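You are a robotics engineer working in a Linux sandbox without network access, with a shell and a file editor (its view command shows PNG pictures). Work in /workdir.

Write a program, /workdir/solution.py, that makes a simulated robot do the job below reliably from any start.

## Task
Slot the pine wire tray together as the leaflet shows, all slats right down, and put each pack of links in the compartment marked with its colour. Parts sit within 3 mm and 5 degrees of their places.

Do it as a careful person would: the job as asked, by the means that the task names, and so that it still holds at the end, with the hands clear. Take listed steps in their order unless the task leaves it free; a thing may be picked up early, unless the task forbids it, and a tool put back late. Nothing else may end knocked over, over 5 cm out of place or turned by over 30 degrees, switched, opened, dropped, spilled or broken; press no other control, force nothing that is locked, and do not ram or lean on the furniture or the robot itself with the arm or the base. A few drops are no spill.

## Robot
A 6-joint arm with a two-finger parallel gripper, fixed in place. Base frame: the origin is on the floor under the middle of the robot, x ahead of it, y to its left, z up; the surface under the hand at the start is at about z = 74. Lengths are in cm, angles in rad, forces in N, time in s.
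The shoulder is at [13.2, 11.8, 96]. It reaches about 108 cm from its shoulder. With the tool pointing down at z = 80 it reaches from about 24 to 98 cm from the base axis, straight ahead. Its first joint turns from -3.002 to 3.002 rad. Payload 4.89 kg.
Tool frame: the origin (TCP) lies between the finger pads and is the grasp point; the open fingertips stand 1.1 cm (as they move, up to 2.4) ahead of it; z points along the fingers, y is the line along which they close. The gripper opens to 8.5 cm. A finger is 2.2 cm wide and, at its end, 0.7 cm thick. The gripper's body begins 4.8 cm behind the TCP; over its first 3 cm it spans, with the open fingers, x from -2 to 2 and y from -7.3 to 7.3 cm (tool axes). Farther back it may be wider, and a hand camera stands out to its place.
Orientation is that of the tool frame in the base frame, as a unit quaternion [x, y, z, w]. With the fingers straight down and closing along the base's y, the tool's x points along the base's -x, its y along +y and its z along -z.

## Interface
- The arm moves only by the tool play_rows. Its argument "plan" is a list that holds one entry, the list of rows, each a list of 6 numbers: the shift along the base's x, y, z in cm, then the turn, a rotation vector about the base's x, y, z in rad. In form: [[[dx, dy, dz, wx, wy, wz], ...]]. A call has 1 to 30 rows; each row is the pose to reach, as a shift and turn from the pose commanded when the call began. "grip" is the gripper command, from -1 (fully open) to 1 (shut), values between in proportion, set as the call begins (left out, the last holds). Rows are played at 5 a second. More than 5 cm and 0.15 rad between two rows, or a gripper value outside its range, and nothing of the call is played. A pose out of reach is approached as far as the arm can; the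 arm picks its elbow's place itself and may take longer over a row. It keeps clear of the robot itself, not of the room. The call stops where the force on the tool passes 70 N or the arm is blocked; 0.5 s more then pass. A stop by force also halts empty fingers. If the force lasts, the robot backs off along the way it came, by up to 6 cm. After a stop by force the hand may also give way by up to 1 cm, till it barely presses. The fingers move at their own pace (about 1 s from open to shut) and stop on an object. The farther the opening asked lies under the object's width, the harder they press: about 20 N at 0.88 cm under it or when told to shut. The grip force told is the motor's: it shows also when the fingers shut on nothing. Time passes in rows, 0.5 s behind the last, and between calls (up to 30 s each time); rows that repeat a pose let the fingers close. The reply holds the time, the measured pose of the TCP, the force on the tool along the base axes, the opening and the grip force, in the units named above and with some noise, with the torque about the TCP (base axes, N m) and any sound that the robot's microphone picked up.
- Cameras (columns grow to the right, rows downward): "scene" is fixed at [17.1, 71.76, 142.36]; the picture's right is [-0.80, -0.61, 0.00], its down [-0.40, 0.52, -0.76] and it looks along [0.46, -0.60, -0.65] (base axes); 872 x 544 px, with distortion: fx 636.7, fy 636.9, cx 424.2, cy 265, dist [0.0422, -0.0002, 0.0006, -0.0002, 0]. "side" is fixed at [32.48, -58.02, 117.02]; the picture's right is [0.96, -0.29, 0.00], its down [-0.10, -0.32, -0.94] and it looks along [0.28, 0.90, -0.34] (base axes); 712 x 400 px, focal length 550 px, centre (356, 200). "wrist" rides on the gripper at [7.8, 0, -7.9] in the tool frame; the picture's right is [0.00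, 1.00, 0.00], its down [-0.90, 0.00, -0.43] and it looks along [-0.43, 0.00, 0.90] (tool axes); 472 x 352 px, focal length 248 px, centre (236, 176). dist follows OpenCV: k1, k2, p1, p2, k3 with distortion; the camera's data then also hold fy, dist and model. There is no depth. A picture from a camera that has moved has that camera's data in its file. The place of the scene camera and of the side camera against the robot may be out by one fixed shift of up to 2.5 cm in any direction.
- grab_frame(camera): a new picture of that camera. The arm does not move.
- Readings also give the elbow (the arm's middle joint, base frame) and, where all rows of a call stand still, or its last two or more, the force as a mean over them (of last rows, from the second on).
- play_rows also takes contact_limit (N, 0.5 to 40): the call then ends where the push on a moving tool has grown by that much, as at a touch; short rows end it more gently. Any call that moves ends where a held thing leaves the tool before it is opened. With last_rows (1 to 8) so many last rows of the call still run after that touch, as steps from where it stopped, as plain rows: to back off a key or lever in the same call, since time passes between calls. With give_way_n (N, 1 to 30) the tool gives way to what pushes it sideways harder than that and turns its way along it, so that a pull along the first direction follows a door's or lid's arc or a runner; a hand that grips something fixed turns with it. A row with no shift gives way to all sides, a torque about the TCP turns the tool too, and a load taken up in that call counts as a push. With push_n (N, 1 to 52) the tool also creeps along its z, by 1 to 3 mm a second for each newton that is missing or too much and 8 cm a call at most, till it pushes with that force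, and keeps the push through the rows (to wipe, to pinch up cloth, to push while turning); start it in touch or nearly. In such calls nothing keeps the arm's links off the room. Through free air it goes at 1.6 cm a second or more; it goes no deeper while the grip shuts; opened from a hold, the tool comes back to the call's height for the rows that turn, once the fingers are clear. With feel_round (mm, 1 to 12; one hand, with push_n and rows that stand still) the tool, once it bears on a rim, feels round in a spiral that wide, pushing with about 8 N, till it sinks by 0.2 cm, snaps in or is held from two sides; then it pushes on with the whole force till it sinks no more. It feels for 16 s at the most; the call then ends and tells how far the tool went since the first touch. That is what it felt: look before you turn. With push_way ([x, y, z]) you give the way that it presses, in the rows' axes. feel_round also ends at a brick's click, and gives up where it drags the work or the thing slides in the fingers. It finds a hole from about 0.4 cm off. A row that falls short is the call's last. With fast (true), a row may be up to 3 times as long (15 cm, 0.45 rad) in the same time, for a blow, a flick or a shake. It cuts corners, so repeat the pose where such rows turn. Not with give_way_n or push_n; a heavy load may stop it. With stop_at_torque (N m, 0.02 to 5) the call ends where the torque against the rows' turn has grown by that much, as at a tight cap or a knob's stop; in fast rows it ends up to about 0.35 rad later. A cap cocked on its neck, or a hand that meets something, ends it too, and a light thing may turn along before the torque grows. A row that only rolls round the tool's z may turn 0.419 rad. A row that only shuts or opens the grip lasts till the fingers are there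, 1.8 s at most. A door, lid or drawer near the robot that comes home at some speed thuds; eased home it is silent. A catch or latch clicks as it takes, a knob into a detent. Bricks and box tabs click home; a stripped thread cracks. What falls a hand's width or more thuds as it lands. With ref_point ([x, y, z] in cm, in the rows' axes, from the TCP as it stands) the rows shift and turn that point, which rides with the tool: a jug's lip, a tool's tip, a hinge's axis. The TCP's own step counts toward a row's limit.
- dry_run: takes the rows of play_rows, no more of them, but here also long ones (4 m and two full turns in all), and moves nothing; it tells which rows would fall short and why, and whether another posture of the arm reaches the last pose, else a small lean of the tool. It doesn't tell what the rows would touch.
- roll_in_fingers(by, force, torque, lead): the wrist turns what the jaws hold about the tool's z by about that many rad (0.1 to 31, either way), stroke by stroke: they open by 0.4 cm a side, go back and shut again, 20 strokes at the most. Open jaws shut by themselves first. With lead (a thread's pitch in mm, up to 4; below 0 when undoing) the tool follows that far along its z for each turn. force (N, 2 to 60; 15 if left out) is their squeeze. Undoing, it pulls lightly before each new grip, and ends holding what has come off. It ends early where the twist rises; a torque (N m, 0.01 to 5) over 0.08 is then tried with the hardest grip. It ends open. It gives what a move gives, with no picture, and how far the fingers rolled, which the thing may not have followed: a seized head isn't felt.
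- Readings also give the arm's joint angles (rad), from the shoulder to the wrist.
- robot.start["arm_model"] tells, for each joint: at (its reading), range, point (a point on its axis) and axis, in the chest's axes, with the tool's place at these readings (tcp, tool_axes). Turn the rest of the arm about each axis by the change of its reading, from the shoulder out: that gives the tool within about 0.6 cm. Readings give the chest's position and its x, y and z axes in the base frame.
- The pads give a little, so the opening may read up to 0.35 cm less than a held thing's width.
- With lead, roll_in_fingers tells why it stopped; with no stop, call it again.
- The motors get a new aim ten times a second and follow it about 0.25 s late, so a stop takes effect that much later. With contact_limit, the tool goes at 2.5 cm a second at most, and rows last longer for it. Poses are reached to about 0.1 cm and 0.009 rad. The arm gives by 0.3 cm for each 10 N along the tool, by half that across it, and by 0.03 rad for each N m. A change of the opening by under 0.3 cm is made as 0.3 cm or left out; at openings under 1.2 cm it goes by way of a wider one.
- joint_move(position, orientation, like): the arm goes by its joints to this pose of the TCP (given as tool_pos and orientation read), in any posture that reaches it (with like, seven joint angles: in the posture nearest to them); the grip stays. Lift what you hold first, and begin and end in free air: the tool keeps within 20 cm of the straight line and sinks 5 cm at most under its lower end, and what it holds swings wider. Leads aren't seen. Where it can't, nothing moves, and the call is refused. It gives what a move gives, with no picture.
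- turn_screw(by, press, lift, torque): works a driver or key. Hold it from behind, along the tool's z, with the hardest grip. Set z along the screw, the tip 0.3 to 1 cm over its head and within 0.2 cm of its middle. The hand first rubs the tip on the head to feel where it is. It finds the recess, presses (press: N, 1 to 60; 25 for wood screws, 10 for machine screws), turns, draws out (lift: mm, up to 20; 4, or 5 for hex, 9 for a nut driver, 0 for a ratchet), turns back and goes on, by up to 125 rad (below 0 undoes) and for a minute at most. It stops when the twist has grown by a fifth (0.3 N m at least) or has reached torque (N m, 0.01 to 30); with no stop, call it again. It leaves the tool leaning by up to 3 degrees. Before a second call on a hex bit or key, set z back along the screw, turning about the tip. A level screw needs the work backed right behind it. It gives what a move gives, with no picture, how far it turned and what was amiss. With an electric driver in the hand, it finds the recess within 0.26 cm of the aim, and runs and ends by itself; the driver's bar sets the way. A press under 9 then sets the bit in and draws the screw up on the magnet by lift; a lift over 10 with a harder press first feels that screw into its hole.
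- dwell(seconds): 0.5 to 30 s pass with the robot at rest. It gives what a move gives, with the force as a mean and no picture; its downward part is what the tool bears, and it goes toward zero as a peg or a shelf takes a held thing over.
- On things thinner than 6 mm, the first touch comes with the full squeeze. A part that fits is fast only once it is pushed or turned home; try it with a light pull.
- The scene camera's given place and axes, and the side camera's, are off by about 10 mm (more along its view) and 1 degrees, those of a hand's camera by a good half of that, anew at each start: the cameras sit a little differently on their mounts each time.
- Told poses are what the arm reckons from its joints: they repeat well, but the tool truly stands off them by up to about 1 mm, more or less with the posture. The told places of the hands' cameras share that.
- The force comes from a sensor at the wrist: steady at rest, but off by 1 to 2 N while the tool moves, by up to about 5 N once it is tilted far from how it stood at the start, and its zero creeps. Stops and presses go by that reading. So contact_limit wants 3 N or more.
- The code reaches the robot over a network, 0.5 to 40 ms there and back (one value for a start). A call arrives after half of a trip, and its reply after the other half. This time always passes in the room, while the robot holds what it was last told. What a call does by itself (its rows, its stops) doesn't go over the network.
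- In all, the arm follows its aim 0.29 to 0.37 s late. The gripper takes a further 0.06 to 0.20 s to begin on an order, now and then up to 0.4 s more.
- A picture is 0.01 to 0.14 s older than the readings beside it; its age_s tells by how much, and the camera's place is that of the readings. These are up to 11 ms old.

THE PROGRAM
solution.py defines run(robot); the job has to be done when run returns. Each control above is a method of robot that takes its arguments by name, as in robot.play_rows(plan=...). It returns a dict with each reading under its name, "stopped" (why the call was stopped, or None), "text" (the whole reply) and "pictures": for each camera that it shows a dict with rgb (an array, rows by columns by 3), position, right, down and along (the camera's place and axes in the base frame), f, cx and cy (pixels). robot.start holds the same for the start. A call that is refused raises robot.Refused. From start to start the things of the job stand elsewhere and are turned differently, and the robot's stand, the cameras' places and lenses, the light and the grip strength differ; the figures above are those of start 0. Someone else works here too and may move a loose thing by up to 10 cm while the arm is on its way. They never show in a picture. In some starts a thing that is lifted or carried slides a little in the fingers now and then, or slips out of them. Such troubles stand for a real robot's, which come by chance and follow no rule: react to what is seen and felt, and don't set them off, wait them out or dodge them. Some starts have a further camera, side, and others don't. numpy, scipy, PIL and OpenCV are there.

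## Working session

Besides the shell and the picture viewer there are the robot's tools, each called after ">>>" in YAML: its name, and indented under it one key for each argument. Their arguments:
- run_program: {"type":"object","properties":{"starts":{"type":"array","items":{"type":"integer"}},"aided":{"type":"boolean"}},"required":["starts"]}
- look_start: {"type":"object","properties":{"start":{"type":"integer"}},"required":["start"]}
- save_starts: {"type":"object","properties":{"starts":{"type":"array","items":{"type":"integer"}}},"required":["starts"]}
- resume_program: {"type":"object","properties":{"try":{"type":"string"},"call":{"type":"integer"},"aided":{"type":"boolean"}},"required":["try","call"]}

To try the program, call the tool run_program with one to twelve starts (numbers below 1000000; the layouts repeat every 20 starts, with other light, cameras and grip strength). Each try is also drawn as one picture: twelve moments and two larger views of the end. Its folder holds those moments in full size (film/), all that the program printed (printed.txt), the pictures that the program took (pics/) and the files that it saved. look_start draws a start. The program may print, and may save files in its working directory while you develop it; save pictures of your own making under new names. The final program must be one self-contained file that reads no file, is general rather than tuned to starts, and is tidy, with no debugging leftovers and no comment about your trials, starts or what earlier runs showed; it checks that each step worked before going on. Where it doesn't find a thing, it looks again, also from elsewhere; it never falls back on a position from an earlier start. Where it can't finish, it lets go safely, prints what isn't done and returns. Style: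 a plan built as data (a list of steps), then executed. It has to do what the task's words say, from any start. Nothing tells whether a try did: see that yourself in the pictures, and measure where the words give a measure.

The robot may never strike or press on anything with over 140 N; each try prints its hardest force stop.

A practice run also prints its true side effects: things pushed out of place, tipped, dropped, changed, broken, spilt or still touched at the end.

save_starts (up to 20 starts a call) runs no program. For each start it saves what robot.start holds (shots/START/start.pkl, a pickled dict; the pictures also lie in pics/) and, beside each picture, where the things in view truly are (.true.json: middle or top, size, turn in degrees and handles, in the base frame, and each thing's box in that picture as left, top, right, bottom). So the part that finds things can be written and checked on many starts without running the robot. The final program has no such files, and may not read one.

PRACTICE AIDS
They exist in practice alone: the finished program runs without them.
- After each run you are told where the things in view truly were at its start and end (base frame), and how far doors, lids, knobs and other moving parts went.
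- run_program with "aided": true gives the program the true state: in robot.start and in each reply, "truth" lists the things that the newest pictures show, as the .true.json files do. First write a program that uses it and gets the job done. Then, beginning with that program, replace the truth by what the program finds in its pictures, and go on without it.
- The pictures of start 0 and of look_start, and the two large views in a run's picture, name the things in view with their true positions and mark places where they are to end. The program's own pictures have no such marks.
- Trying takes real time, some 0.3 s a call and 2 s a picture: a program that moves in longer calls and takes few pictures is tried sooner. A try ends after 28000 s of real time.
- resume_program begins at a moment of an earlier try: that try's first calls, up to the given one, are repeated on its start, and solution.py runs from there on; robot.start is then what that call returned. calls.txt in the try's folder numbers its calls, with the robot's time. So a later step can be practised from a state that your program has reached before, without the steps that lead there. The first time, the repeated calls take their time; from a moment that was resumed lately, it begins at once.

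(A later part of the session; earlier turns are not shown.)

```bash
cd /workdir && ls && wc -l src/*.py && cat src/a_geom.py src/b_arm.py
```

```text
M.pkl
S.pkl
aided2.py
an1.py
an2.py
base.py
build.sh
cal0.npy
cal0.py
dev.py
e_pack_old.py
exp1.py
exp2.py
exp_head.py
ll.py
mk_setup.py
mont.py
o1.txt
o2.txt
pics
rect.py
runs
shots
show.py
solution.py
src
src_old
start0
t1.py
t10.py
t11.py
t12.py
t2.py
t3.py
t4.py
t5.py
t6.py
t7.py
t8.py
t9.py
v
  129 src/a_geom.py
  136 src/b_arm.py
  179 src/c_view.py
  153 src/d_find.py
   94 src/e_pack.py
  205 src/f_bench.py
  364 src/g_job.py
   55 src/z_devtail.py
 1315 total
"""Slot the pine wire tray together and stock it with the six packs of links.

Lengths are in cm, angles in rad and forces in N.  A pose is a 4 x 4 matrix in the base frame.
A slat or pack has its origin in its middle, x along its length and z up.  The tray has its
origin in the middle of the floor plate's top and y along the grooves.  The hand has its origin
at the TCP, y along the closing line and z from the fingertips towards the wrist.
"""
from collections import namedtuple
from functools import cache, cached_property
from itertools import product

import cv2
import numpy as np
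from numpy.linalg import inv, norm
from scipy.ndimage import gaussian_filter1d, map_coordinates
from scipy.optimize import least_squares
from scipy.spatial.transform import Rotation
from scipy.stats.qmc import Halton

DEG = np.pi / 180

# ---------------------------------------------------------------------------------- the kit

TABLE_HEIGHT = 74.0                     # as told; a first guess for the measured height
BOARD = (33.0, 70.0, 1.0)
PLATE = (18.4, 26.6, 1.4)
DOTS = list(product((-3.8, 3.8), (-7.6, 0.0, 7.6)))
DOT_RADIUS = 2.4
WALL_HEIGHT = 5.0                       # top of a seated slat over the plate
SLAT_THICKNESS = 0.6
NOTCH_MOUTH = 1.04
HOLDER = (1.8, 2.3, 1.6)
PACK = PACK_LENGTH, PACK_WIDTH, PACK_HEIGHT = 5.8, 2.6, 2.25    # a hexagonal bundle on a flat

# notches, holders and grips are places along a slat; notch_side is 1 for notches in its top edge
# and -1 for its bottom edge; travel is how far it slots in.
SlatKind = namedtuple('SlatKind', 'name count size notches notch_side holders grips travel')
LONG = SlatKind('long slat', 3, (25.4, SLAT_THICKNESS, 5.8), (-11.4, -3.8, 3.8, 11.4), 1, (-8, 8), (0, -1.5), 0.8)
SHORT = SlatKind('short slat', 4, (17.8, SLAT_THICKNESS, 5.0), (-7.6, 0, 7.6), -1, (-3.8, 3.8), (-1.9, -3.8), 5.0)


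# --------------------------------------------------------------------------------- geometry

def pose(x=0.0, y=0.0, z=0.0, yaw=0.0, pitch=0.0, roll=0.0):
    matrix = np.eye(4)
    matrix[:3, :3] = Rotation.from_euler('ZYX', (yaw, pitch, roll)).as_matrix()
    matrix[:3, 3] = x, y, z
    return matrix


def coords(matrix):
    """The inverse of pose(): x, y, z, yaw, pitch and roll."""
    return np.r_[matrix[:3, 3], Rotation.from_matrix(matrix[:3, :3]).as_euler('ZYX')]


def raised(matrix, by):
    return pose(z=by) @ matrix


def at_height(matrix, z):
    return raised(matrix, z - matrix[2, 3])


def carried(matrix, points):
    return np.asarray(points) @ matrix[:3, :3].T + matrix[:3, 3]


def unit(vectors):
    return vectors / (norm(vectors, axis=-1, keepdims=True) + 1e-12)


def spread(low, high, gap):
    return np.linspace(low, high, int(np.ceil((high - low) / gap)) + 1)


HALF_TURN = pose(yaw=np.pi)


class Solid(namedtuple('Solid', 'pose normals halves')):
    """A convex body: all that lies between some pairs of parallel faces."""

    def distance(self, points):
        """How far the points lie outside (a lower bound); negative inside."""
        return (abs(carried(inv(self.pose), points) @ self.normals.T) - self.halves).max(-1)

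    @property
    def top(self):
        """The height of a box's highest corner."""
        return self.pose[2, 3] + abs(self.pose[2, :3]) @ self.halves

    def lies_under(self, where):
        return self.distance(at_height(where, self.pose[2, 3])[:3, 3]) < 0

    def grown(self, margin):
        return self._replace(halves=self.halves + margin)

    def hides(self, eye, points):
        """Whether the body stands between the eye and each point."""
        back = inv(self.pose)
        start = carried(back, eye) @ self.normals.T
        run = carried(back, points) @ self.normals.T - start + 1e-9
        ends = np.array([(-self.halves - start) / run, (self.halves - start) / run])
        enter, leave = ends.min(0).max(-1), ends.max(0).min(-1)
        return (enter < leave) & (leave > 0) & ((1 - enter) * norm(points - eye, axis=-1) > 0.4)


def box(middle, size):
    return Solid(middle, np.eye(3), np.array(size) / 2)


def pack_solid(middle):
    normals = [(1, 0, 0)] + [(0, np.sin(a), np.cos(a)) for a in (-60 * DEG, 0, 60 * DEG)]
    return Solid(middle, np.array(normals), np.array([PACK_LENGTH] + 3 * [PACK_HEIGHT]) / 2)


def corners(size):
    return np.array(list(product((-0.5, 0.5), repeat=3))) * size


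def box_points(low, high, gap):
    """Points all over the faces of a box."""
    points = np.array(list(product(*(spread(a, b, gap) for a, b in zip(low, high)))))
    return points[(np.isclose(points, low) | np.isclose(points, high)).any(1)]


def clearance(points, solids):
    return min(solid.distance(points).min() for solid in solids)


# ------------------------------------------------------------------------- the hand and arm

FULLY_OPEN = 8.5
MOST_YAW = 135 * DEG                    # keeps the last joint inside its range
MOST_TILT = 50 * DEG
LEAST_STRETCH, MOST_STRETCH = 0.2, 0.985    # of the arm's full length
PLAY = np.repeat((0.08, 0.007), 3)      # how far the joints' play lets the hand stand off its aim
TOOL_IN_HAND = Rotation.from_quat([0, 1, 0, 0])


class Setback(Exception):
    """A part of a step did not work; the step may be tried again."""


def grip_for(opening):
    return 1 - 2 * float(opening) / FULLY_OPEN


def tip_depth(opening):
    """How far the fingertips stand ahead of the TCP; they swing forward as they close."""
    return np.sqrt(5.75 ** 2 - (opening / 2 - 0.57) ** 2) - 3.3


@cache
def hand_points(opening):
    """Points over the fingertips, fingers, knuckles, palm and camera."""
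    pad, tip = opening / 2, -tip_depth(opening)
    half = np.concatenate([box_points((-1.1, pad, tip), (1.1, pad + 0.75, tip + 0.6), 0.4),
                           box_points((-1.1, pad, tip + 0.6), (1.1, pad + 1.4, tip + 4.05), 0.5),
                           box_points((-1.35, pad, tip + 4.05), (1.35, pad + 3.2, 4.8), 0.55),
                           box_points((-2, 0, 4.8), (2, 7.3, 7.8), 1),
                           box_points((-10.5, 0, 7), (-6, 2.2, 10), 1)])
    return np.concatenate([half, half * (1, -1, 1)])


def hand_blockers(hand, opening):
    """Boxes that cover the fingers and the palm in the pictures of the hand's camera."""
    tip = -tip_depth(opening)
    fingers = [box(hand @ pose(0, side * (opening / 2 + 0.95), tip + 2), (2.8, 1.7, 4.6)) for side in (-1, 1)]
    return fingers + [box(hand @ pose(z=tip + 7), (4.2, 16, 6))]


def hand_pose(reading):
    hand = pose(*reading['tool_pos'])
    hand[:3, :3] = (Rotation.from_quat(reading['orientation']) * TOOL_IN_HAND.inv()).as_matrix()
    return hand


class Arm:
    """Moves the hand to poses in the base frame, and knows how far it reaches."""

    def __init__(self, robot):
        self.robot = robot
        self.reading = robot.start
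        self.aim = self.hand
        model = robot.start['arm_model']
        joints, axis = np.array(model['point']), np.array(model['axis'][1])
        self.foot = joints[0] + robot.start['chest position']
        self.length = sum(norm(np.cross(joints[b] - joints[a], axis)) for a, b in ((1, 3), (3, 4)))
        self.sideways = (joints[5] - joints[0]) @ axis
        self.wrist_length = abs((joints[6] - joints[5]) @ model['axis'][5])
        self.tool_length = abs((model['tcp'] - joints[5]) @ model['axis'][6])

    @property
    def hand(self):
        return hand_pose(self.reading)

    @property
    def opening(self):
        return self.reading['grip_width']

    def stretch(self, hand):
        """The share of the arm's full length that a pose of the hand takes."""
        wrist = hand[:3, 3] + self.tool_length * hand[:3, 2] - self.foot
        heading = np.arctan2(wrist[1], wrist[0]) - np.arcsin(min(self.sideways / norm(wrist[:2]), 1))
        axis = np.array([-np.sin(heading), np.cos(heading), 0])
        return norm(wrist - self.sideways * axis - self.wrist_length * unit(np.cross(axis, hand[:3, 2]))) / self.length

    def can_take(self, hand):
        """Whether a pose keeps the wrist in its range and away from the robot itself."""
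        return abs(coords(hand)[3]) < MOST_YAW and hand[2, 2] > np.cos(MOST_TILT) and self.stretch(hand) > LEAST_STRETCH

    def within_reach(self, hand):
        """The pose, drawn in towards the robot as far as the arm needs."""
        while self.stretch(hand) > MOST_STRETCH:
            hand = pose(*(0.1 * unit(self.foot[:2] - hand[:2, 3]))) @ hand
        return hand

    def play(self, path, **options):
        """Go through some poses, one a row.  Tells why it stopped short, if it did."""
        for first in range(0, len(path), 22):
            part = path[first:first + 22]
            shifts = [(step - self.aim)[:3, 3] for step in part]
            turns = Rotation.from_matrix([(step @ inv(self.aim))[:3, :3] for step in part]).as_rotvec()
            try:
                self.reading = self.robot.play_rows(plan=[np.c_[shifts, turns].tolist()], **options)
            except self.robot.Refused as refusal:
                raise Setback(f'a move was refused: {refusal}') from refusal
            if self.reading['stopped']:
                self.aim = self.hand
                return self.reading['stopped']
            self.aim = part[-1]
        return None

    def line(self, target, pace, rest):
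        """The poses straight to a target at pace cm a row, and some rows of rest there."""
        start, way = coords(self.aim), coords(target) - coords(self.aim)
        count = int(max(norm(way[:3]) / pace, abs(way[3:]).sum() / min(0.045 * pace, 0.13))) + 1
        return [pose(*(start + way * k / count)) for k in range(1, count + 1)] + rest * [target]

    def move(self, target, pace=3.0, rest=1, **options):
        """Move where nothing should be in the way."""
        stopped = self.play(self.line(target, pace, rest), **options)
        if stopped:
            raise Setback(f'a move was cut short ({stopped})')
        off = coords(self.hand) - coords(self.aim)
        self.aim = pose(*(coords(self.hand) - np.clip(off, -PLAY, PLAY)))

    def lower(self, by, force, pace=0.25):
        """Go straight down, at most till the hand pushes with a force; the height that it gets to."""
        start = self.aim
        if self.play(self.line(raised(start, -by), pace, 2), contact_limit=force):
            self.aim = at_height(start, self.aim[2, 3])
        return self.hand[2, 3]

    def stir(self, radius, force):
        """Circle round while pushing down with a force; the height that the hand gets to."""
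        radii = np.interp(range(1, 22), (0, 3, 17, 20), (0, radius, radius, 0))
        path = [pose(r * np.cos(k * 30 * DEG), r * np.sin(k * 30 * DEG)) @ self.aim for k, r in enumerate(radii)]
        self.play(path, push_n=force, push_way=[0, 0, -1])
        return self.hand[2, 3]

    def grip(self, opening):
        self.play(5 * [self.aim], grip=grip_for(opening))
```

```bash
cd /workdir && cat src/f_bench.py
```

```text
# ------------------------------------------------------------------------ the bench, as seen

FLAT = (0.5, 0.5, 0, 0.03, 0, 0)        # slack of a thing that can only slide on a level top

Slat = namedtuple('Slat', 'kind pose')


class Bench:
    """What is known of where everything stands, and the looking that keeps it true."""

    def __init__(self, robot, arm):
        self.robot, self.arm = robot, arm
        self.mount, self.gains = np.eye(4), 1.0
        self.tray = pose(z=TABLE_HEIGHT + BOARD[2] + PLATE[2])
        self.board = None
        self.dots = {}
        self.holders = []
        self.standing = []              # slats that stand upright on the board
        self.strays = []                # slats that have come to rest in any other way
        self.seated = []                # slats in the tray, in the tray's frame
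        self.packs = {}

    def ground(self):
        """The board and the table."""
        return [box(raised(self.board, -BOARD[2] / 2), BOARD), box(raised(self.board, -BOARD[2] - 5), (300, 300, 10))]

    def tray_solids(self):
        """The plate and then the seated slats."""
        plate = box(raised(self.tray, -PLATE[2] / 2), PLATE)
        return [plate] + [box(self.tray @ seat, kind.size) for kind, seat in self.seated]

    def woodwork(self):
        return self.tray_solids() + self.holders + [box(at, kind.size) for kind, at in self.standing + self.strays]

    def things(self):
        return self.woodwork() + [pack_solid(where) for where in self.packs.values()]

    def over_tray(self, where):
        return self.tray_solids()[0].lies_under(where)

    def rise(self, hang=4.5):
        """Lift the hand till what hangs under its TCP clears everything; the height needed."""
        height = max(self.tray[2, 3] + WALL_HEIGHT, *(solid.top for solid in self.woodwork())) + hang + 1.5
        if self.arm.aim[2, 3] < height - 0.1:
            self.arm.move(self.arm.within_reach(at_height(self.arm.aim, height)), pace=2.0)
        return height

    def travel(self, hand, hang=4.5, **how):
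        """Take the hand over everything to a pose, or to a safe height above it."""
        height = max(hand[2, 3], self.rise(hang))
        self.arm.move(self.arm.within_reach(at_height(hand, height)), rest=2, **how)

    def snap(self):
        picture = self.robot.grab_frame(camera='wrist')['pictures']['wrist']
        return View(picture, self.mount, self.gains, hand_blockers(self.arm.hand, self.arm.opening))

    def look(self, hand):
        self.travel(hand, pace=4.0, grip=grip_for(FULLY_OPEN))
        return self.snap()

    def look_at(self, where, height, places):
        """Views along a thing's length, with the hand over it and at places ahead and aside."""
        x, y, z, yaw = coords(where)[:4]
        rows = [[pose(x, y, z, yaw + turn) @ pose(*place, height) for place in places]
                for turn in (-np.pi, 0, np.pi) if abs(yaw + turn) < 110 * DEG]
        hands = min(rows, key=lambda row: max(map(self.arm.stretch, row)))
        farthest = max(hands, key=self.arm.stretch)
        return [self.look(self.arm.within_reach(farthest) @ inv(farthest) @ hand) for hand in hands]

    def wide_views(self):
        """Views in which to seek the plate: the fixed cameras first, then from here and there."""
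        for y in (None, 0, 30, -30, 55):
            if y is not None:
                yield self.look(pose(52, y, TABLE_HEIGHT + 38))
            for camera in self.robot.start['pictures']:
                if camera != 'wrist':
                    yield View(self.robot.grab_frame(camera=camera)['pictures'][camera])

    def find_plate(self):
        for view in self.wide_views():
            rough = spot_plate(view, (60, 0, self.tray[2, 3]), 70)
            if rough is not None:
                x, y, z = *rough[:2, 3], self.tray[2, 3]
                near = spot_plate(self.look(pose(x - 5, y, z + 24)), (x, y, z), 15)
                if near is not None:
                    self.tray = near
                    return
        raise Setback('the floor plate was not found')

    def calibrate_camera(self):
        middle = self.tray[:3, 3]
        views = [self.look(pose(*middle, yaw * DEG) @ pose(ahead, 0, height))
                 for yaw, ahead, height in ((0, 2, 12), (-90, 1, 19), (90, 2, 12), (90, 1, 20), (0, -3, 24))]
        result = calibrate(views, self.tray)
        if result is None:
            raise Setback('the views of the floor plate do not agree')
        self.mount, self.tray = result
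        views[-1].camera = views[-1].told @ self.mount
        self.gains = white_balance(views[-1], self.tray)
        self.dots = read_dots(views[-1], self.tray)

    def track_tray(self, view, search=False):
        """Follow the tray, which lies loose on the board; with search, also if it has moved far."""
        edges = [plate_edges()]
        for kind, seat in self.seated:
            top = slat_edges(kind)
            edges.append(np.stack([carried(seat, top[:, 0]), top[:, 1] @ seat[:3, :3].T], 1))
        for reaches in ((5, 2), (24, 12, 6, 3, 2)):
            where, agreeing = fit_edges([view], np.concatenate(edges), self.tray, FLAT, reaches, self.things())
            if agreeing > 0.45:
                self.tray = where
                return
        rough = spot_plate(view, self.tray[:3, 3], 12) if search else None
        if rough is None:
            raise Setback('the tray is not where it was')
        same_way_round = rough[:3, 0] @ self.tray[:3, 0] > 0
        self.tray = at_height(rough if same_way_round else rough @ HALF_TURN, self.tray[2, 3])
        self.track_tray(view)

    def survey(self):
        """Look the whole board over and note every loose slat and every pack."""
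        x, y, z = self.tray[:3, 3]
        self.rise(hang=12)
        views = [self.look(pose(x + dx, y + dy, z + 24))
                 for dx, dy in ((-6, 0), (-6, -24), (-18, -17), (-18, 0), (-18, 17), (-6, 24))]
        if self.board is None:
            self.board = find_board(views, self.tray)
            if self.board is None:
                raise Setback('the board was not found')
        self.strays, self.packs = [], {}
        self.track_tray(self.look(pose(x + 3, y, z + 22)) if self.holders else views[0], search=True)
        self.standing = [Slat(kind, where) for kind in (LONG, SHORT)
                         for where in find_standing_slats(views, kind, self.board[:3, 3], 42, self.tray_solids())]
        self.holders = self.holders or [box(where @ pose(along, 0, (HOLDER[2] - kind.size[2]) / 2), HOLDER)
                                        for kind, where in self.standing for along in kind.holders]
        for kind in (LONG, SHORT):
            for _ in range(kind.count - sum(slat.kind == kind for slat in self.standing + self.seated)):
                where = self.find_stray(views, kind, box(raised(self.board, 5), (BOARD[0], BOARD[1] + 10, 12)))
                if where is not None:
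                    self.strays.append(Slat(kind, where))
        for colour in self.dots:
            sightings = [spot_pack(view, colour, raised(self.board, PACK_HEIGHT / 2)[:3, 3], 42) for view in views]
            ranked = np.argsort([-score for _, score in sightings])[:2]
            rough = sightings[ranked[0]][0]
            if rough is not None:
                self.note_pack([views[k] for k in ranked], colour, rough, 6)

    def find_stray(self, views, kind, region):
        dots = [dot for colour, dot in self.dots.items() if colour != 'white']
        evidence = [stray_pine(view, self.tray, dots, self.woodwork()) for view in views]
        return SlatSearch(kind, views, evidence, self.ground() + self.woodwork(), region).best()

    def locate_stray(self, kind, rough):
        """The pose of a stray slat, from a closer look all round it."""
        views = self.look_at(rough, 20, ((-5, -9), (6, -9), (0, 0), (6, 9), (-5, 9)))
        where = self.find_stray(views, kind, box(rough, kind.size).grown(3))
        if where is None:
            raise Setback(f'the {kind.name} is not where it was')
        return where

    def locate_slat(self, kind):
        """Take the standing slat of a kind that is nearest to the tray off the list; its exact pose."""
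        self.standing.sort(key=lambda slat: (slat.kind != kind, norm((slat.pose - self.tray)[:2, 3])))
        if not self.standing or self.standing[0].kind != kind:
            raise Setback(f'no {kind.name} was found')
        rough = self.standing.pop(0).pose
        views = self.look_at(rough, 11, [(0, 0)])
        where, agreeing = fit_edges(views, slat_edges(kind), rough, FLAT, solids=self.things())
        if agreeing < 0.6:
            raise Setback(f'the {kind.name} is not where it was')
        return where

    def measure_pack(self, views, colour, rough, radius):
        """The pose of a pack near a place, or None; on the top under it, unless it is clearly higher."""
        where = find_pack(views, colour, rough[:3, 3], radius, self.tray_solids())
        if where is not None and where[2, 3] < self.rest_height(where) + 0.18:
            where = at_height(where, self.rest_height(where))
            where, _ = fit_pack(views, colour, where, LYING, self.tray_solids())
        return where

    def rest_height(self, where):
        """The height of the middle of a pack that lies flat at a place."""
        tops = [solid.top for solid in self.tray_solids()[:1] + self.ground() if solid.lies_under(where)]
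        return max(tops) + PACK_HEIGHT / 2

    def note_pack(self, views, colour, rough, radius):
        exact = self.measure_pack(views, colour, rough, radius)
        self.packs[colour] = rough if exact is None else exact

    def locate_pack(self, colour):
        """Take a pack off the list; its exact pose.  Its neighbours are measured with it."""
        if colour not in self.packs:
            raise Setback(f'the {colour} pack was not found')
        rough = self.packs.pop(colour)
        aside = 2.5 if self.over_tray(rough) else 5
        views = self.look_at(rough, 12, ((6, -aside), (6, aside)))
        where = self.measure_pack(views, colour, rough, 12)
        if where is None or norm((where - rough)[:2, 3]) > 3:
            raise Setback(f'the {colour} pack is not where it was')
        for other, near in self.packs.items():
            if norm((near - where)[:2, 3]) < 10 and not self.over_tray(near):
                self.note_pack(views, other, near, 12)
        return where
```

```bash
cd /workdir && cat src/g_job.py; cat src/z_devtail.py; cat exp2.py; cat build.sh
```

```text
# ---------------------------------------------------------------------------------- the work

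# held: the thing's pose in the hand; width: its size between the pads; opening: of the open fingers.
Grasp = namedtuple('Grasp', 'size held width opening')
# A grasp as chosen for a thing: how awkward it is, the hand's pose, and the seat as it is then turned.
Choice = namedtuple('Choice', 'strain grasp hand seat')
LEANS = np.array([0, -5, 5, -10, 10, -15, 15, -20, 20]) * DEG
EASY = 0.15                             # the most strain of a grasp that is as good as any
SCOOP_TILT = 45 * DEG


def face_grasps(kind, places, openings):
    """Grasps of a slat by its faces, the handiest first; leaning the hand adds reach."""
    return [Grasp(kind.size, inv(pose(along, 0, kind.size[2] / 2 - 0.9, pitch=lean)), SLAT_THICKNESS, opening)
            for lean in LEANS for along in places for opening in openings]


def edge_grasps(kind, places):
    """Grasps of a slat that lies flat, either way up, by its long edges."""
    width = kind.size[2]
    return [Grasp(kind.size, inv(pose(along, roll=side * 90 * DEG) @ pose(z=tip_depth(width) - depth)), width, width + gap)
            for depth in (0.8, 0.25) for gap in (1.4, 0.7) for along in places for side in (-1, 1)]


def pack_side_grasps():
    return [Grasp(PACK, inv(pose(along, pitch=lean) @ pose(z=2.05)), PACK_WIDTH, opening)
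            for lean in LEANS[:7] for along in (0, -0.8, 0.8) for opening in (3.6, 3.1)]


def pack_end_grasps():
    return [Grasp(PACK, inv(pose(z=tip_depth(PACK_LENGTH) + tips, yaw=90 * DEG)), PACK_LENGTH, opening)
            for tips in (-0.6, 0.1) for opening in (7.0, 6.4)]


class Handler:
    """Takes things up, carries them and puts them down."""

    def __init__(self, robot):
        self.arm = Arm(robot)
        self.bench = Bench(robot, self.arm)
        self.load = None                # the grasp of what the hand holds

    def strain(self, hand, opening, solids, wanted):
        """0 for a pose of the hand that is in easy reach and clear by wanted cm; else how bad it is."""
        if not self.arm.can_take(hand):
            return np.inf
        room = clearance(carried(hand, hand_points(opening)), solids)
        return max(wanted - room, 0) + 20 * max(self.arm.stretch(raised(hand, 5)) - MOST_STRETCH, 0)

    def choose_grasp(self, where, grasps, seat=None):
        """The best way to take a thing, and then to put it on a seat in the tray, either way round."""
        solids, tray = self.bench.ground() + self.bench.things(), self.bench.tray_solids()
        choices = []
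        for rank, grasp in enumerate(grasps):
            for hand in (where @ inv(grasp.held), where @ HALF_TURN @ inv(grasp.held)):
                taking = self.strain(hand, grasp.opening, solids, 0.25) + 0.05 * rank / len(grasps)
                for goal in [None] if seat is None else [seat, seat @ HALF_TURN]:
                    end = hand if goal is None else self.bench.tray @ goal @ inv(grasp.held)
                    putting = 0 if goal is None else self.strain(raised(end, 1), grasp.opening, tray, 0.1)
                    turning = abs(coords(hand)[3]) + abs(coords(end)[3] - coords(hand)[3])
                    choices.append(Choice(taking + putting + 0.0005 * turning, grasp, hand, goal))
        return min(choices, key=lambda choice: choice.strain)

    def approach(self, choice):
        if choice.strain > 0.9:
            raise Setback('there is no room for the fingers')
        near = choice.hand @ pose(z=4.5)
        self.bench.travel(near, grip=grip_for(choice.grasp.opening))
        self.arm.move(near, pace=2.0, rest=2)

    def pick(self, choice):
        """Go in over a thing as far as there is room, close the fingers on it and lift it a little."""
        arm, grasp = self.arm, choice.grasp
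        swing = tip_depth(grasp.width) - tip_depth(grasp.opening)
        arm.move(choice.hand @ pose(z=0.7), pace=1.0, contact_limit=6)
        depth = arm.lower(0.7 + swing, 4) - choice.hand[2, 3]
        if swing > 0.15:
            arm.move(raised(arm.aim, swing))
        self.close_on(grasp._replace(held=raised(grasp.held, -depth - swing * (swing > 0.15))))
        arm.move(raised(arm.aim, 3), pace=1.0)

    def close_on(self, grasp):
        self.arm.grip(0)
        if not -0.45 < self.arm.opening - grasp.width < 0.25:
            self.release(grasp.opening)
            raise Setback('the fingers did not close on it as they should')
        self.load = grasp

    def check_hold(self):
        if self.arm.opening < self.load.width / 2:
            raise Setback('it slipped out of the fingers')

    def carry_over(self, place):
        """Carry the load gently till it hangs over a place; the hand's pose that would put it there."""
        hand = place @ inv(self.load.held)
        hang = max(at[2, 3] - carried(at @ self.load.held, corners(self.load.size))[:, 2].min()
                   for at in (self.arm.aim, hand))
        self.bench.travel(hand, hang, pace=1.2)
        self.check_hold()
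        return hand

    def release(self, opening):
        """Open the fingers and draw them up off what they held."""
        self.arm.grip(opening)
        self.load = None
        self.arm.move(self.arm.aim @ pose(z=4.5), pace=1.5)

    def free_place(self):
        """The nearest patch of the board with room for the load and the hand."""
        grasp, board, things = self.load, self.bench.board, self.bench.things()
        flat = grasp.width == grasp.size[2] and grasp.size != PACK
        rest = (pose(z=SLAT_THICKNESS / 2, roll=np.sign(grasp.held[2, 1]) * 90 * DEG) if flat else
                pose(z=grasp.size[2] / 2))
        half = np.array(grasp.size) / 2
        body = np.concatenate([box_points(-half, half, 1), carried(inv(grasp.held), hand_points(grasp.opening)[::7])])
        places = []
        for x, y, yaw in product(spread(-12, 12, 2), spread(-32, 32, 2), np.arange(4) * 90 * DEG):
            place = board @ pose(x, y, yaw=yaw) @ rest
            hand = place @ inv(grasp.held)
            on_board = box(board, (*BOARD[:2], 20)).distance(carried(place, corners(grasp.size))).max() < -1
            if on_board and self.arm.can_take(hand) and self.arm.stretch(raised(hand, 5)) < MOST_STRETCH:
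                room = min(clearance(carried(place, body), things), clearance(place[:3, 3], things) - half[1] - 1.2)
                places.append((min(room, 2) - 0.01 * norm((hand - self.arm.aim)[:2, 3]), place))
        return max(places, key=lambda option: option[0])[1]

    def set_down(self, place=None):
        """Put the load down by touch, on a free patch unless a place is given; the place."""
        place = self.free_place() if place is None else place
        hand = self.carry_over(place)
        self.arm.move(raised(hand, 2.5), pace=1.5, contact_limit=6)
        self.arm.lower(3.5, 6)
        self.release(self.load.opening)
        return place

    def recover(self):
        """Get back to an empty hand above everything."""
        if self.load and self.arm.opening > self.load.width / 2:
            try:
                self.set_down()
            except Setback:
                if self.load and self.arm.opening > self.load.width / 2:
                    self.arm.lower(self.arm.aim[2, 3] - self.bench.board[2, 3], 5, pace=0.5)
                    self.release(self.load.opening)
        self.load = None
        self.bench.rise()


class Job(Handler):
    """The steps of the plan.  Each one checks its result and raises Setback if it is not right."""

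    def feel_height(self, depth, force):
        """Lower the shut fingers till they push with a force, and lift them again; the tips' height."""
        start = self.arm.aim
        self.arm.lower(depth, force)
        height = carried(self.arm.hand, hand_points(0))[:, 2].min()
        self.arm.move(start)
        return height

    def find_kit(self):
        bench = self.bench
        bench.find_plate()
        over = pose(*bench.tray[:3, 3]) @ pose(-3.8, 0, tip_depth(0) + 3)
        bench.travel(over, grip=grip_for(0))
        self.arm.move(over, contact_limit=6)
        height = self.feel_height(5, 4)
        if height < bench.tray[2, 3] - 1.8:
            raise Setback('the floor plate was not felt where it was seen')
        bench.tray = at_height(bench.tray, height)
        bench.calibrate_camera()
        bench.survey()

    def scoop_hands(self, kind, edge):
        """The hand's poses that lift the top edge of a slat which lies out over an edge of the board.

        The edge's frame has y pointing outward.  The slat turns about its bottom edge till it lies
        on the lower finger.
        """
        height = kind.size[2]
        in_hand = inv(pose(0, 1.1, 0.55 - tip_depth(2.2)))
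        return [edge @ pose(0, height * np.cos(tilt) - height / 2 - 0.9, height * np.sin(tilt), roll=-SCOOP_TILT) @ in_hand
                for tilt in np.linspace(0, SCOOP_TILT, 12)]

    def lay_over_edge(self, kind):
        """Lay a slat held by its edges so that its top edge juts out from the board; that edge's frame."""
        bench, grasp = self.bench, self.load
        edges = ([pose(-BOARD[0] / 2, y, yaw=90 * DEG) for y in spread(-28, 28, 2)]
                 + [pose(x, BOARD[1] / 2) for x in spread(-8, 2, 2)])
        flat = pose(0, -0.9, SLAT_THICKNESS / 2, roll=-90 * DEG)
        flat = flat if grasp.held[2, 1] < 0 else flat @ HALF_TURN
        half, things = np.array(kind.size) / 2, bench.things()

        def awkward(edge):
            hands = self.scoop_hands(kind, edge)
            return (max(1 - clearance(carried(edge @ flat, box_points(-half, half, 0.5)), things), 0)
                    + self.strain(edge @ flat @ inv(grasp.held), grasp.opening, things, 0.5)
                    + sum(self.strain(hand, 2.2, things, 0.5) for hand in (hands[0], hands[-1]))
                    + 0.1 * abs(self.arm.stretch(hands[0]) - 0.6))

        edge = min((bench.board @ edge for edge in edges), key=awkward)
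        place = self.set_down(edge @ flat)
        return edge, place

    def scoop(self, kind, edge):
        """Get a finger under the jutting top edge of a flat slat, tilt it up and take it by its faces."""
        arm, hands = self.arm, self.scoop_hands(kind, edge)
        outside = edge @ pose(0, 2, 0.6) @ inv(edge) @ hands[0]
        self.bench.travel(outside, grip=grip_for(2.2))
        arm.move(outside, pace=1.0, contact_limit=6)
        arm.move(raised(outside, -0.6), pace=0.3, contact_limit=6)
        arm.move(hands[0], pace=0.3, contact_limit=6)
        arm.play(hands)
        held = inv(pose(z=kind.size[2] / 2 - 0.55 + tip_depth(SLAT_THICKNESS)))
        self.close_on(Grasp(kind.size, held, SLAT_THICKNESS, 1.8))

    def stand_up(self, kind, rough):
        """Take a stray slat and stand it on the board."""
        bench = self.bench
        places = sorted(spread(-6, 6, 2), key=abs)
        where = bench.locate_stray(kind, rough)
        choice = self.choose_grasp(where, face_grasps(kind, places, (3.0, 1.8)) + edge_grasps(kind, places))
        self.approach(choice)
        self.pick(choice)
        if choice.grasp.width > SLAT_THICKNESS:
            edge, place = self.lay_over_edge(kind)
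            where = bench.locate_stray(kind, place)
            if abs((inv(place) @ where)[2, 3]) > 0.5 or where[:3, 2] @ place[:3, 2] < 0.9:
                bench.strays.append(Slat(kind, where))
                return
            self.scoop(kind, edge)
        self.set_down()
        bench.survey()

    def over_seat(self, seat):
        """Look at the tray under the load; the hand's pose that puts the load on a seat."""
        self.check_hold()
        view = self.bench.snap()
        view.blockers.append(box(self.arm.hand @ self.load.held, self.load.size).grown(0.2))
        self.bench.track_tray(view)
        return self.bench.tray @ seat @ inv(self.load.held)

    def gauge_slat(self, kind, seat):
        """Touch the held slat down beside its slot, which tells how deep it hangs in the fingers."""
        beside = raised(self.over_seat(pose(-1, -1) @ seat), kind.travel)
        self.arm.move(raised(beside, 1.5), pace=1.5, contact_limit=6)
        slid = self.arm.lower(2.3, 6, pace=0.3) - beside[2, 3]
        self.load = self.load._replace(held=inv(beside) @ raised(beside @ self.load.held, -slid))
        self.arm.move(raised(self.arm.aim, 0.5))

    def slot_slat(self, kind, seat):
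        arm, bench = self.arm, self.bench
        for _ in range(4):
            if bench.strays:
                self.stand_up(*bench.strays.pop())
        choice = self.choose_grasp(bench.locate_slat(kind), face_grasps(kind, kind.grips, [1.8]), seat)
        self.approach(choice)
        self.pick(choice)
        self.carry_over(bench.tray @ pose(-1, -1) @ choice.seat)
        self.gauge_slat(kind, choice.seat)
        home = self.over_seat(choice.seat)
        arm.move(raised(home, kind.travel + 0.4), pace=1.0, rest=2)
        height = arm.lower(kind.travel + 0.7, 8, pace=0.3)
        for radius in (0.12, 0.25, 0.38):
            if height > home[2, 3] + 0.25:
                height = arm.stir(radius, 8)
        self.check_hold()
        if height > home[2, 3] + 0.25:
            raise Setback(f'the {kind.name} did not go into its slot')
        self.release(1.6)
        arm.grip(0)
        if abs(self.feel_height(3.5, 15) - bench.tray[2, 3] - WALL_HEIGHT) > 0.15:
            raise Setback(f'the {kind.name} is not right down')
        bench.seated.append(Slat(kind, seat))

    def pack_seat(self, colour):
        return pose(*self.bench.dots[colour], PACK_HEIGHT / 2, 90 * DEG)

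    def pack_in_place(self, colour):
        """Look straight into a compartment: whether its pack lies on its dot."""
        bench, seat = self.bench, self.pack_seat(colour)
        view, = bench.look_at(bench.tray @ seat, 11, [(7, 0)])
        bench.track_tray(view)
        where, agreeing = fit_pack([view], colour, bench.tray @ seat, LYING, bench.tray_solids())
        bench.packs[colour] = where
        off = coords(inv(bench.tray @ seat) @ where)
        return agreeing > 0.4 and norm(off[:2]) < 0.24 and abs(off[3]) < 4 * DEG

    def take_pack(self, colour, seat):
        """Pick a pack up; its seat as it is now turned, or None if it is not held fit for that."""
        bench = self.bench
        where = bench.locate_pack(colour)
        choice = self.choose_grasp(where, pack_side_grasps(), seat)
        if choice.strain > EASY and not bench.over_tray(where):
            choice = self.choose_grasp(where, pack_end_grasps() + pack_side_grasps())
        self.approach(choice)
        now, agreeing = fit_pack([bench.snap()], colour, where, LYING, bench.tray_solids())
        if agreeing < 0.15 or norm((now - where)[:3, 3]) > 0.4:
            raise Setback(f'the {colour} pack has moved')
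        self.pick(choice)
        lay_flat = where[2, 3] < bench.rest_height(where) + 0.1 and self.arm.opening > PACK_WIDTH - 0.15
        return choice.seat if lay_flat else None

    def stock_pack(self, colour):
        arm, bench = self.arm, self.bench
        for _ in range(4):
            seat = self.take_pack(colour, self.pack_seat(colour))
            if seat is None:
                bench.packs[colour] = self.set_down()
                continue
            self.carry_over(bench.tray @ seat)
            home = self.over_seat(seat)
            arm.move(raised(home, WALL_HEIGHT + 0.8), pace=1.0)
            if arm.lower(WALL_HEIGHT + 1, 4, pace=0.4) > home[2, 3] + 1:
                raise Setback(f'the {colour} pack did not go into its compartment')
            self.release(3.05)
            if self.pack_in_place(colour):
                return
        raise Setback(f'the {colour} pack does not lie on its dot')

    def stand_clear(self):
        x, y, z = self.bench.tray[:3, 3]
        self.bench.travel(pose(x - 15, y, z + 24), grip=grip_for(FULLY_OPEN))


# ---------------------------------------------------------------------------------- the plan

Step = namedtuple('Step', 'what action arguments')
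ATTEMPTS = 5


def build_plan():
    """The leaflet's order: long slats, end slats, inner slats and then the packs."""
    plan = [Step('find the kit', Job.find_kit, ())]
    plan += [Step(f'slot in the {name} long slat', Job.slot_slat,
                  (LONG, pose(x, 0, WALL_HEIGHT - LONG.size[2] / 2, 90 * DEG)))
             for name, x in (('far', 7.6), ('middle', 0.0), ('near', -7.6))]
    plan += [Step(f'slot in the {name} short slat', Job.slot_slat, (SHORT, pose(0, y, WALL_HEIGHT - SHORT.size[2] / 2)))
             for name, y in (('left end', 11.4), ('right end', -11.4), ('left inner', 3.8), ('right inner', -3.8))]
    plan += [Step(f'put in the {colour} pack', Job.stock_pack, (colour,))
             for colour in ('white', 'yellow', 'red', 'green', 'black', 'blue')]
    return plan + [Step('stand clear', Job.stand_clear, ())]


def carry_out(job, step):
    """Try a step till it works, looking the bench over after each setback; whether it did."""
    for attempt in range(ATTEMPTS):
        try:
            job.recover()
            if attempt and job.bench.holders:
                job.bench.survey()
            step.action(job, *step.arguments)
            return True
        except Setback as setback:
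            print(f'{step.what}: {setback}')
    return False


def run(robot):
    job, plan = Job(robot), build_plan()
    for number, step in enumerate(plan):
        if not carry_out(job, step):
            job.recover()
            print('Not done:', '; '.join(later.what for later in plan[number:]))
            return
    print('The tray is slotted together and stocked.')


# ======================= development logging only
import pickle as _pk, time as _time, traceback as _tb, sys as _sys
_LOG=[]; _S={'tag':'','last':None,'truth':None,'job':None}
def _p(*a):
    with open('out.txt','a') as f: print(*a,file=f)
def _f(x):
    if isinstance(x,np.ndarray) and x.shape==(4,4):
        c=coords(x); c[3:]/=DEG; return '<'+' '.join(f'{v:.2f}' for v in c[:3])+'|'+' '.join(f'{v:.1f}' for v in c[3:])+'>'
    if isinstance(x,SlatKind): return x.name
    if isinstance(x,(float,np.floating)): return f'{x:.2f}'
    if isinstance(x,(tuple,list)): return '('+' '.join(map(_f,x))+')' if len(x)<9 else '(..)'
    if isinstance(x,dict): return '{'+' '.join(f'{k}:{_f(v)}' for k,v in x.items())+'}'
    if isinstance(x,(str,int,bool,np.bool_)) or x is None: return str(x)
    return '_'
class _Robot:
    def __init__(s,r): s.r=r; s.start=r.start; s.Refused=r.Refused; _S['last']=r.start; s.n=0
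    def __getattr__(s,k): return getattr(s.r,k)
    def play_rows(s,**k):
        o=s.r.play_rows(**k); _S['last']=o; s.n+=1
        _p(f"      #{s.n} t={o['t']} {_f(hand_pose(o))} F{o['contact_force']} M{o['moment']} w{o['grip_width']}",{a[:4]:round(b,2) for a,b in k.items() if a not in ('plan','push_way')},('STOP '+o['stopped'][16:45] if o['stopped'] else ''),*[l for l in o['text'].split('\n') if 'sound' in l or 'hear' in l])
        return o
    def grab_frame(s,camera):
        o=s.r.grab_frame(camera=camera); s.n+=1
        _LOG.append(dict(o,tool=_S['last'],tag=_S['tag'],n=s.n)); _S['truth']=o.get('truth')
        t=''
        if o.get('truth'):
            H=hand_pose(_S['last']); c=[t for t in o['truth'] if 'slat' in t['name'] or 'pack' in t['name']]
            if c:
                c=min(c,key=lambda t:norm(t['centre']-H[:3,3])); t=f"TRUTH {c['name']} {c['centre']} yaw {c['yaw']} tilt {c['tilt']} inhand {carried(inv(H),c['centre']).round(2)}"
        _p(f'      #{s.n} pic {len(_LOG)-1} {camera}',t)
        return {k:v for k,v in o.items() if k!='truth'}
def _wrap(fn,name,tag=False,args=True):
    def g(*a,**k):
        if tag: _S['tag']=name; _p('>>',name,*[_f(x) for x in a[1:]])
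        try: r=fn(*a,**k)
        except Setback as e:
            if tag: _p('!!',name,e)
            raise
        if (r is not None or not tag) and not (name=='fit_edges' and _S['tag']=='survey' and r[1]<.7) and not (name=='fit_pack' and _S['tag'] in ('survey','find_stray')): _p('   =',name,*([_f(x) for x in a if isinstance(x,str)]),_f(r))
        if name=='survey': _p('   standing',[_f(s[1]) for s in a[0].standing],'\n   strays',[_f(s) for s in a[0].strays],'\n   packs',_f(a[0].packs))
        return r
    return g
for _n in ('spot_plate','calibrate','find_board','fit_edges','fit_pack','white_balance','read_dots'): globals()[_n]=_wrap(globals()[_n],_n)
for _c,_skip in ((Handler,('strain','check_hold','recover')),(Job,('pack_seat','scoop_hands')),(Bench,('woodwork','over_tray','rest_height','note_pack','measure_pack','ground','tray_solids','things','rise','travel','snap','look','look_at','wide_views','overview','track_tray'))):
    for _n,_v in list(vars(_c).items()):
        if callable(_v) and _n[0]!='_' and _n not in _skip: setattr(_c,_n,_wrap(_v,_n,True))
_run=run
def run(robot):
    t=_time.time()
    try: _run(_Robot(robot))
    except Exception: print(_tb.format_exc()[-1500:])
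    finally:
        _pk.dump(_LOG,open('log.pkl','wb')); print('sim t',_S['last']['t'],'pics',len(_LOG),'real',round(_time.time()-t))

# deliberate offsets at the slot
_offs=iter([(0.2,0,0),(0.0,0.3,0),(0.15,-0.2,0.8),(0.2,0,0),(0,0.25,0),(-0.3,0.1,0),(0.15,-0.15,1.0)])
_gs=Job.gauge_slat
def _g(self,kind,seat):
    _gs(self,kind,seat); o=next(_offs,(0,0,0)); _p('OFFSET',o)
    self.load=self.load._replace(held=self.load.held@pose(o[0],o[1],0,o[2]*DEG))
Job.gauge_slat=_g
#!/bin/bash
cd /workdir
if [ "$1" = final ]; then cat src/[a-y]_*.py > solution.py; else cat src/[a-z]_*.py > solution.py; fi
python -c "import solution" && wc -l solution.py
```

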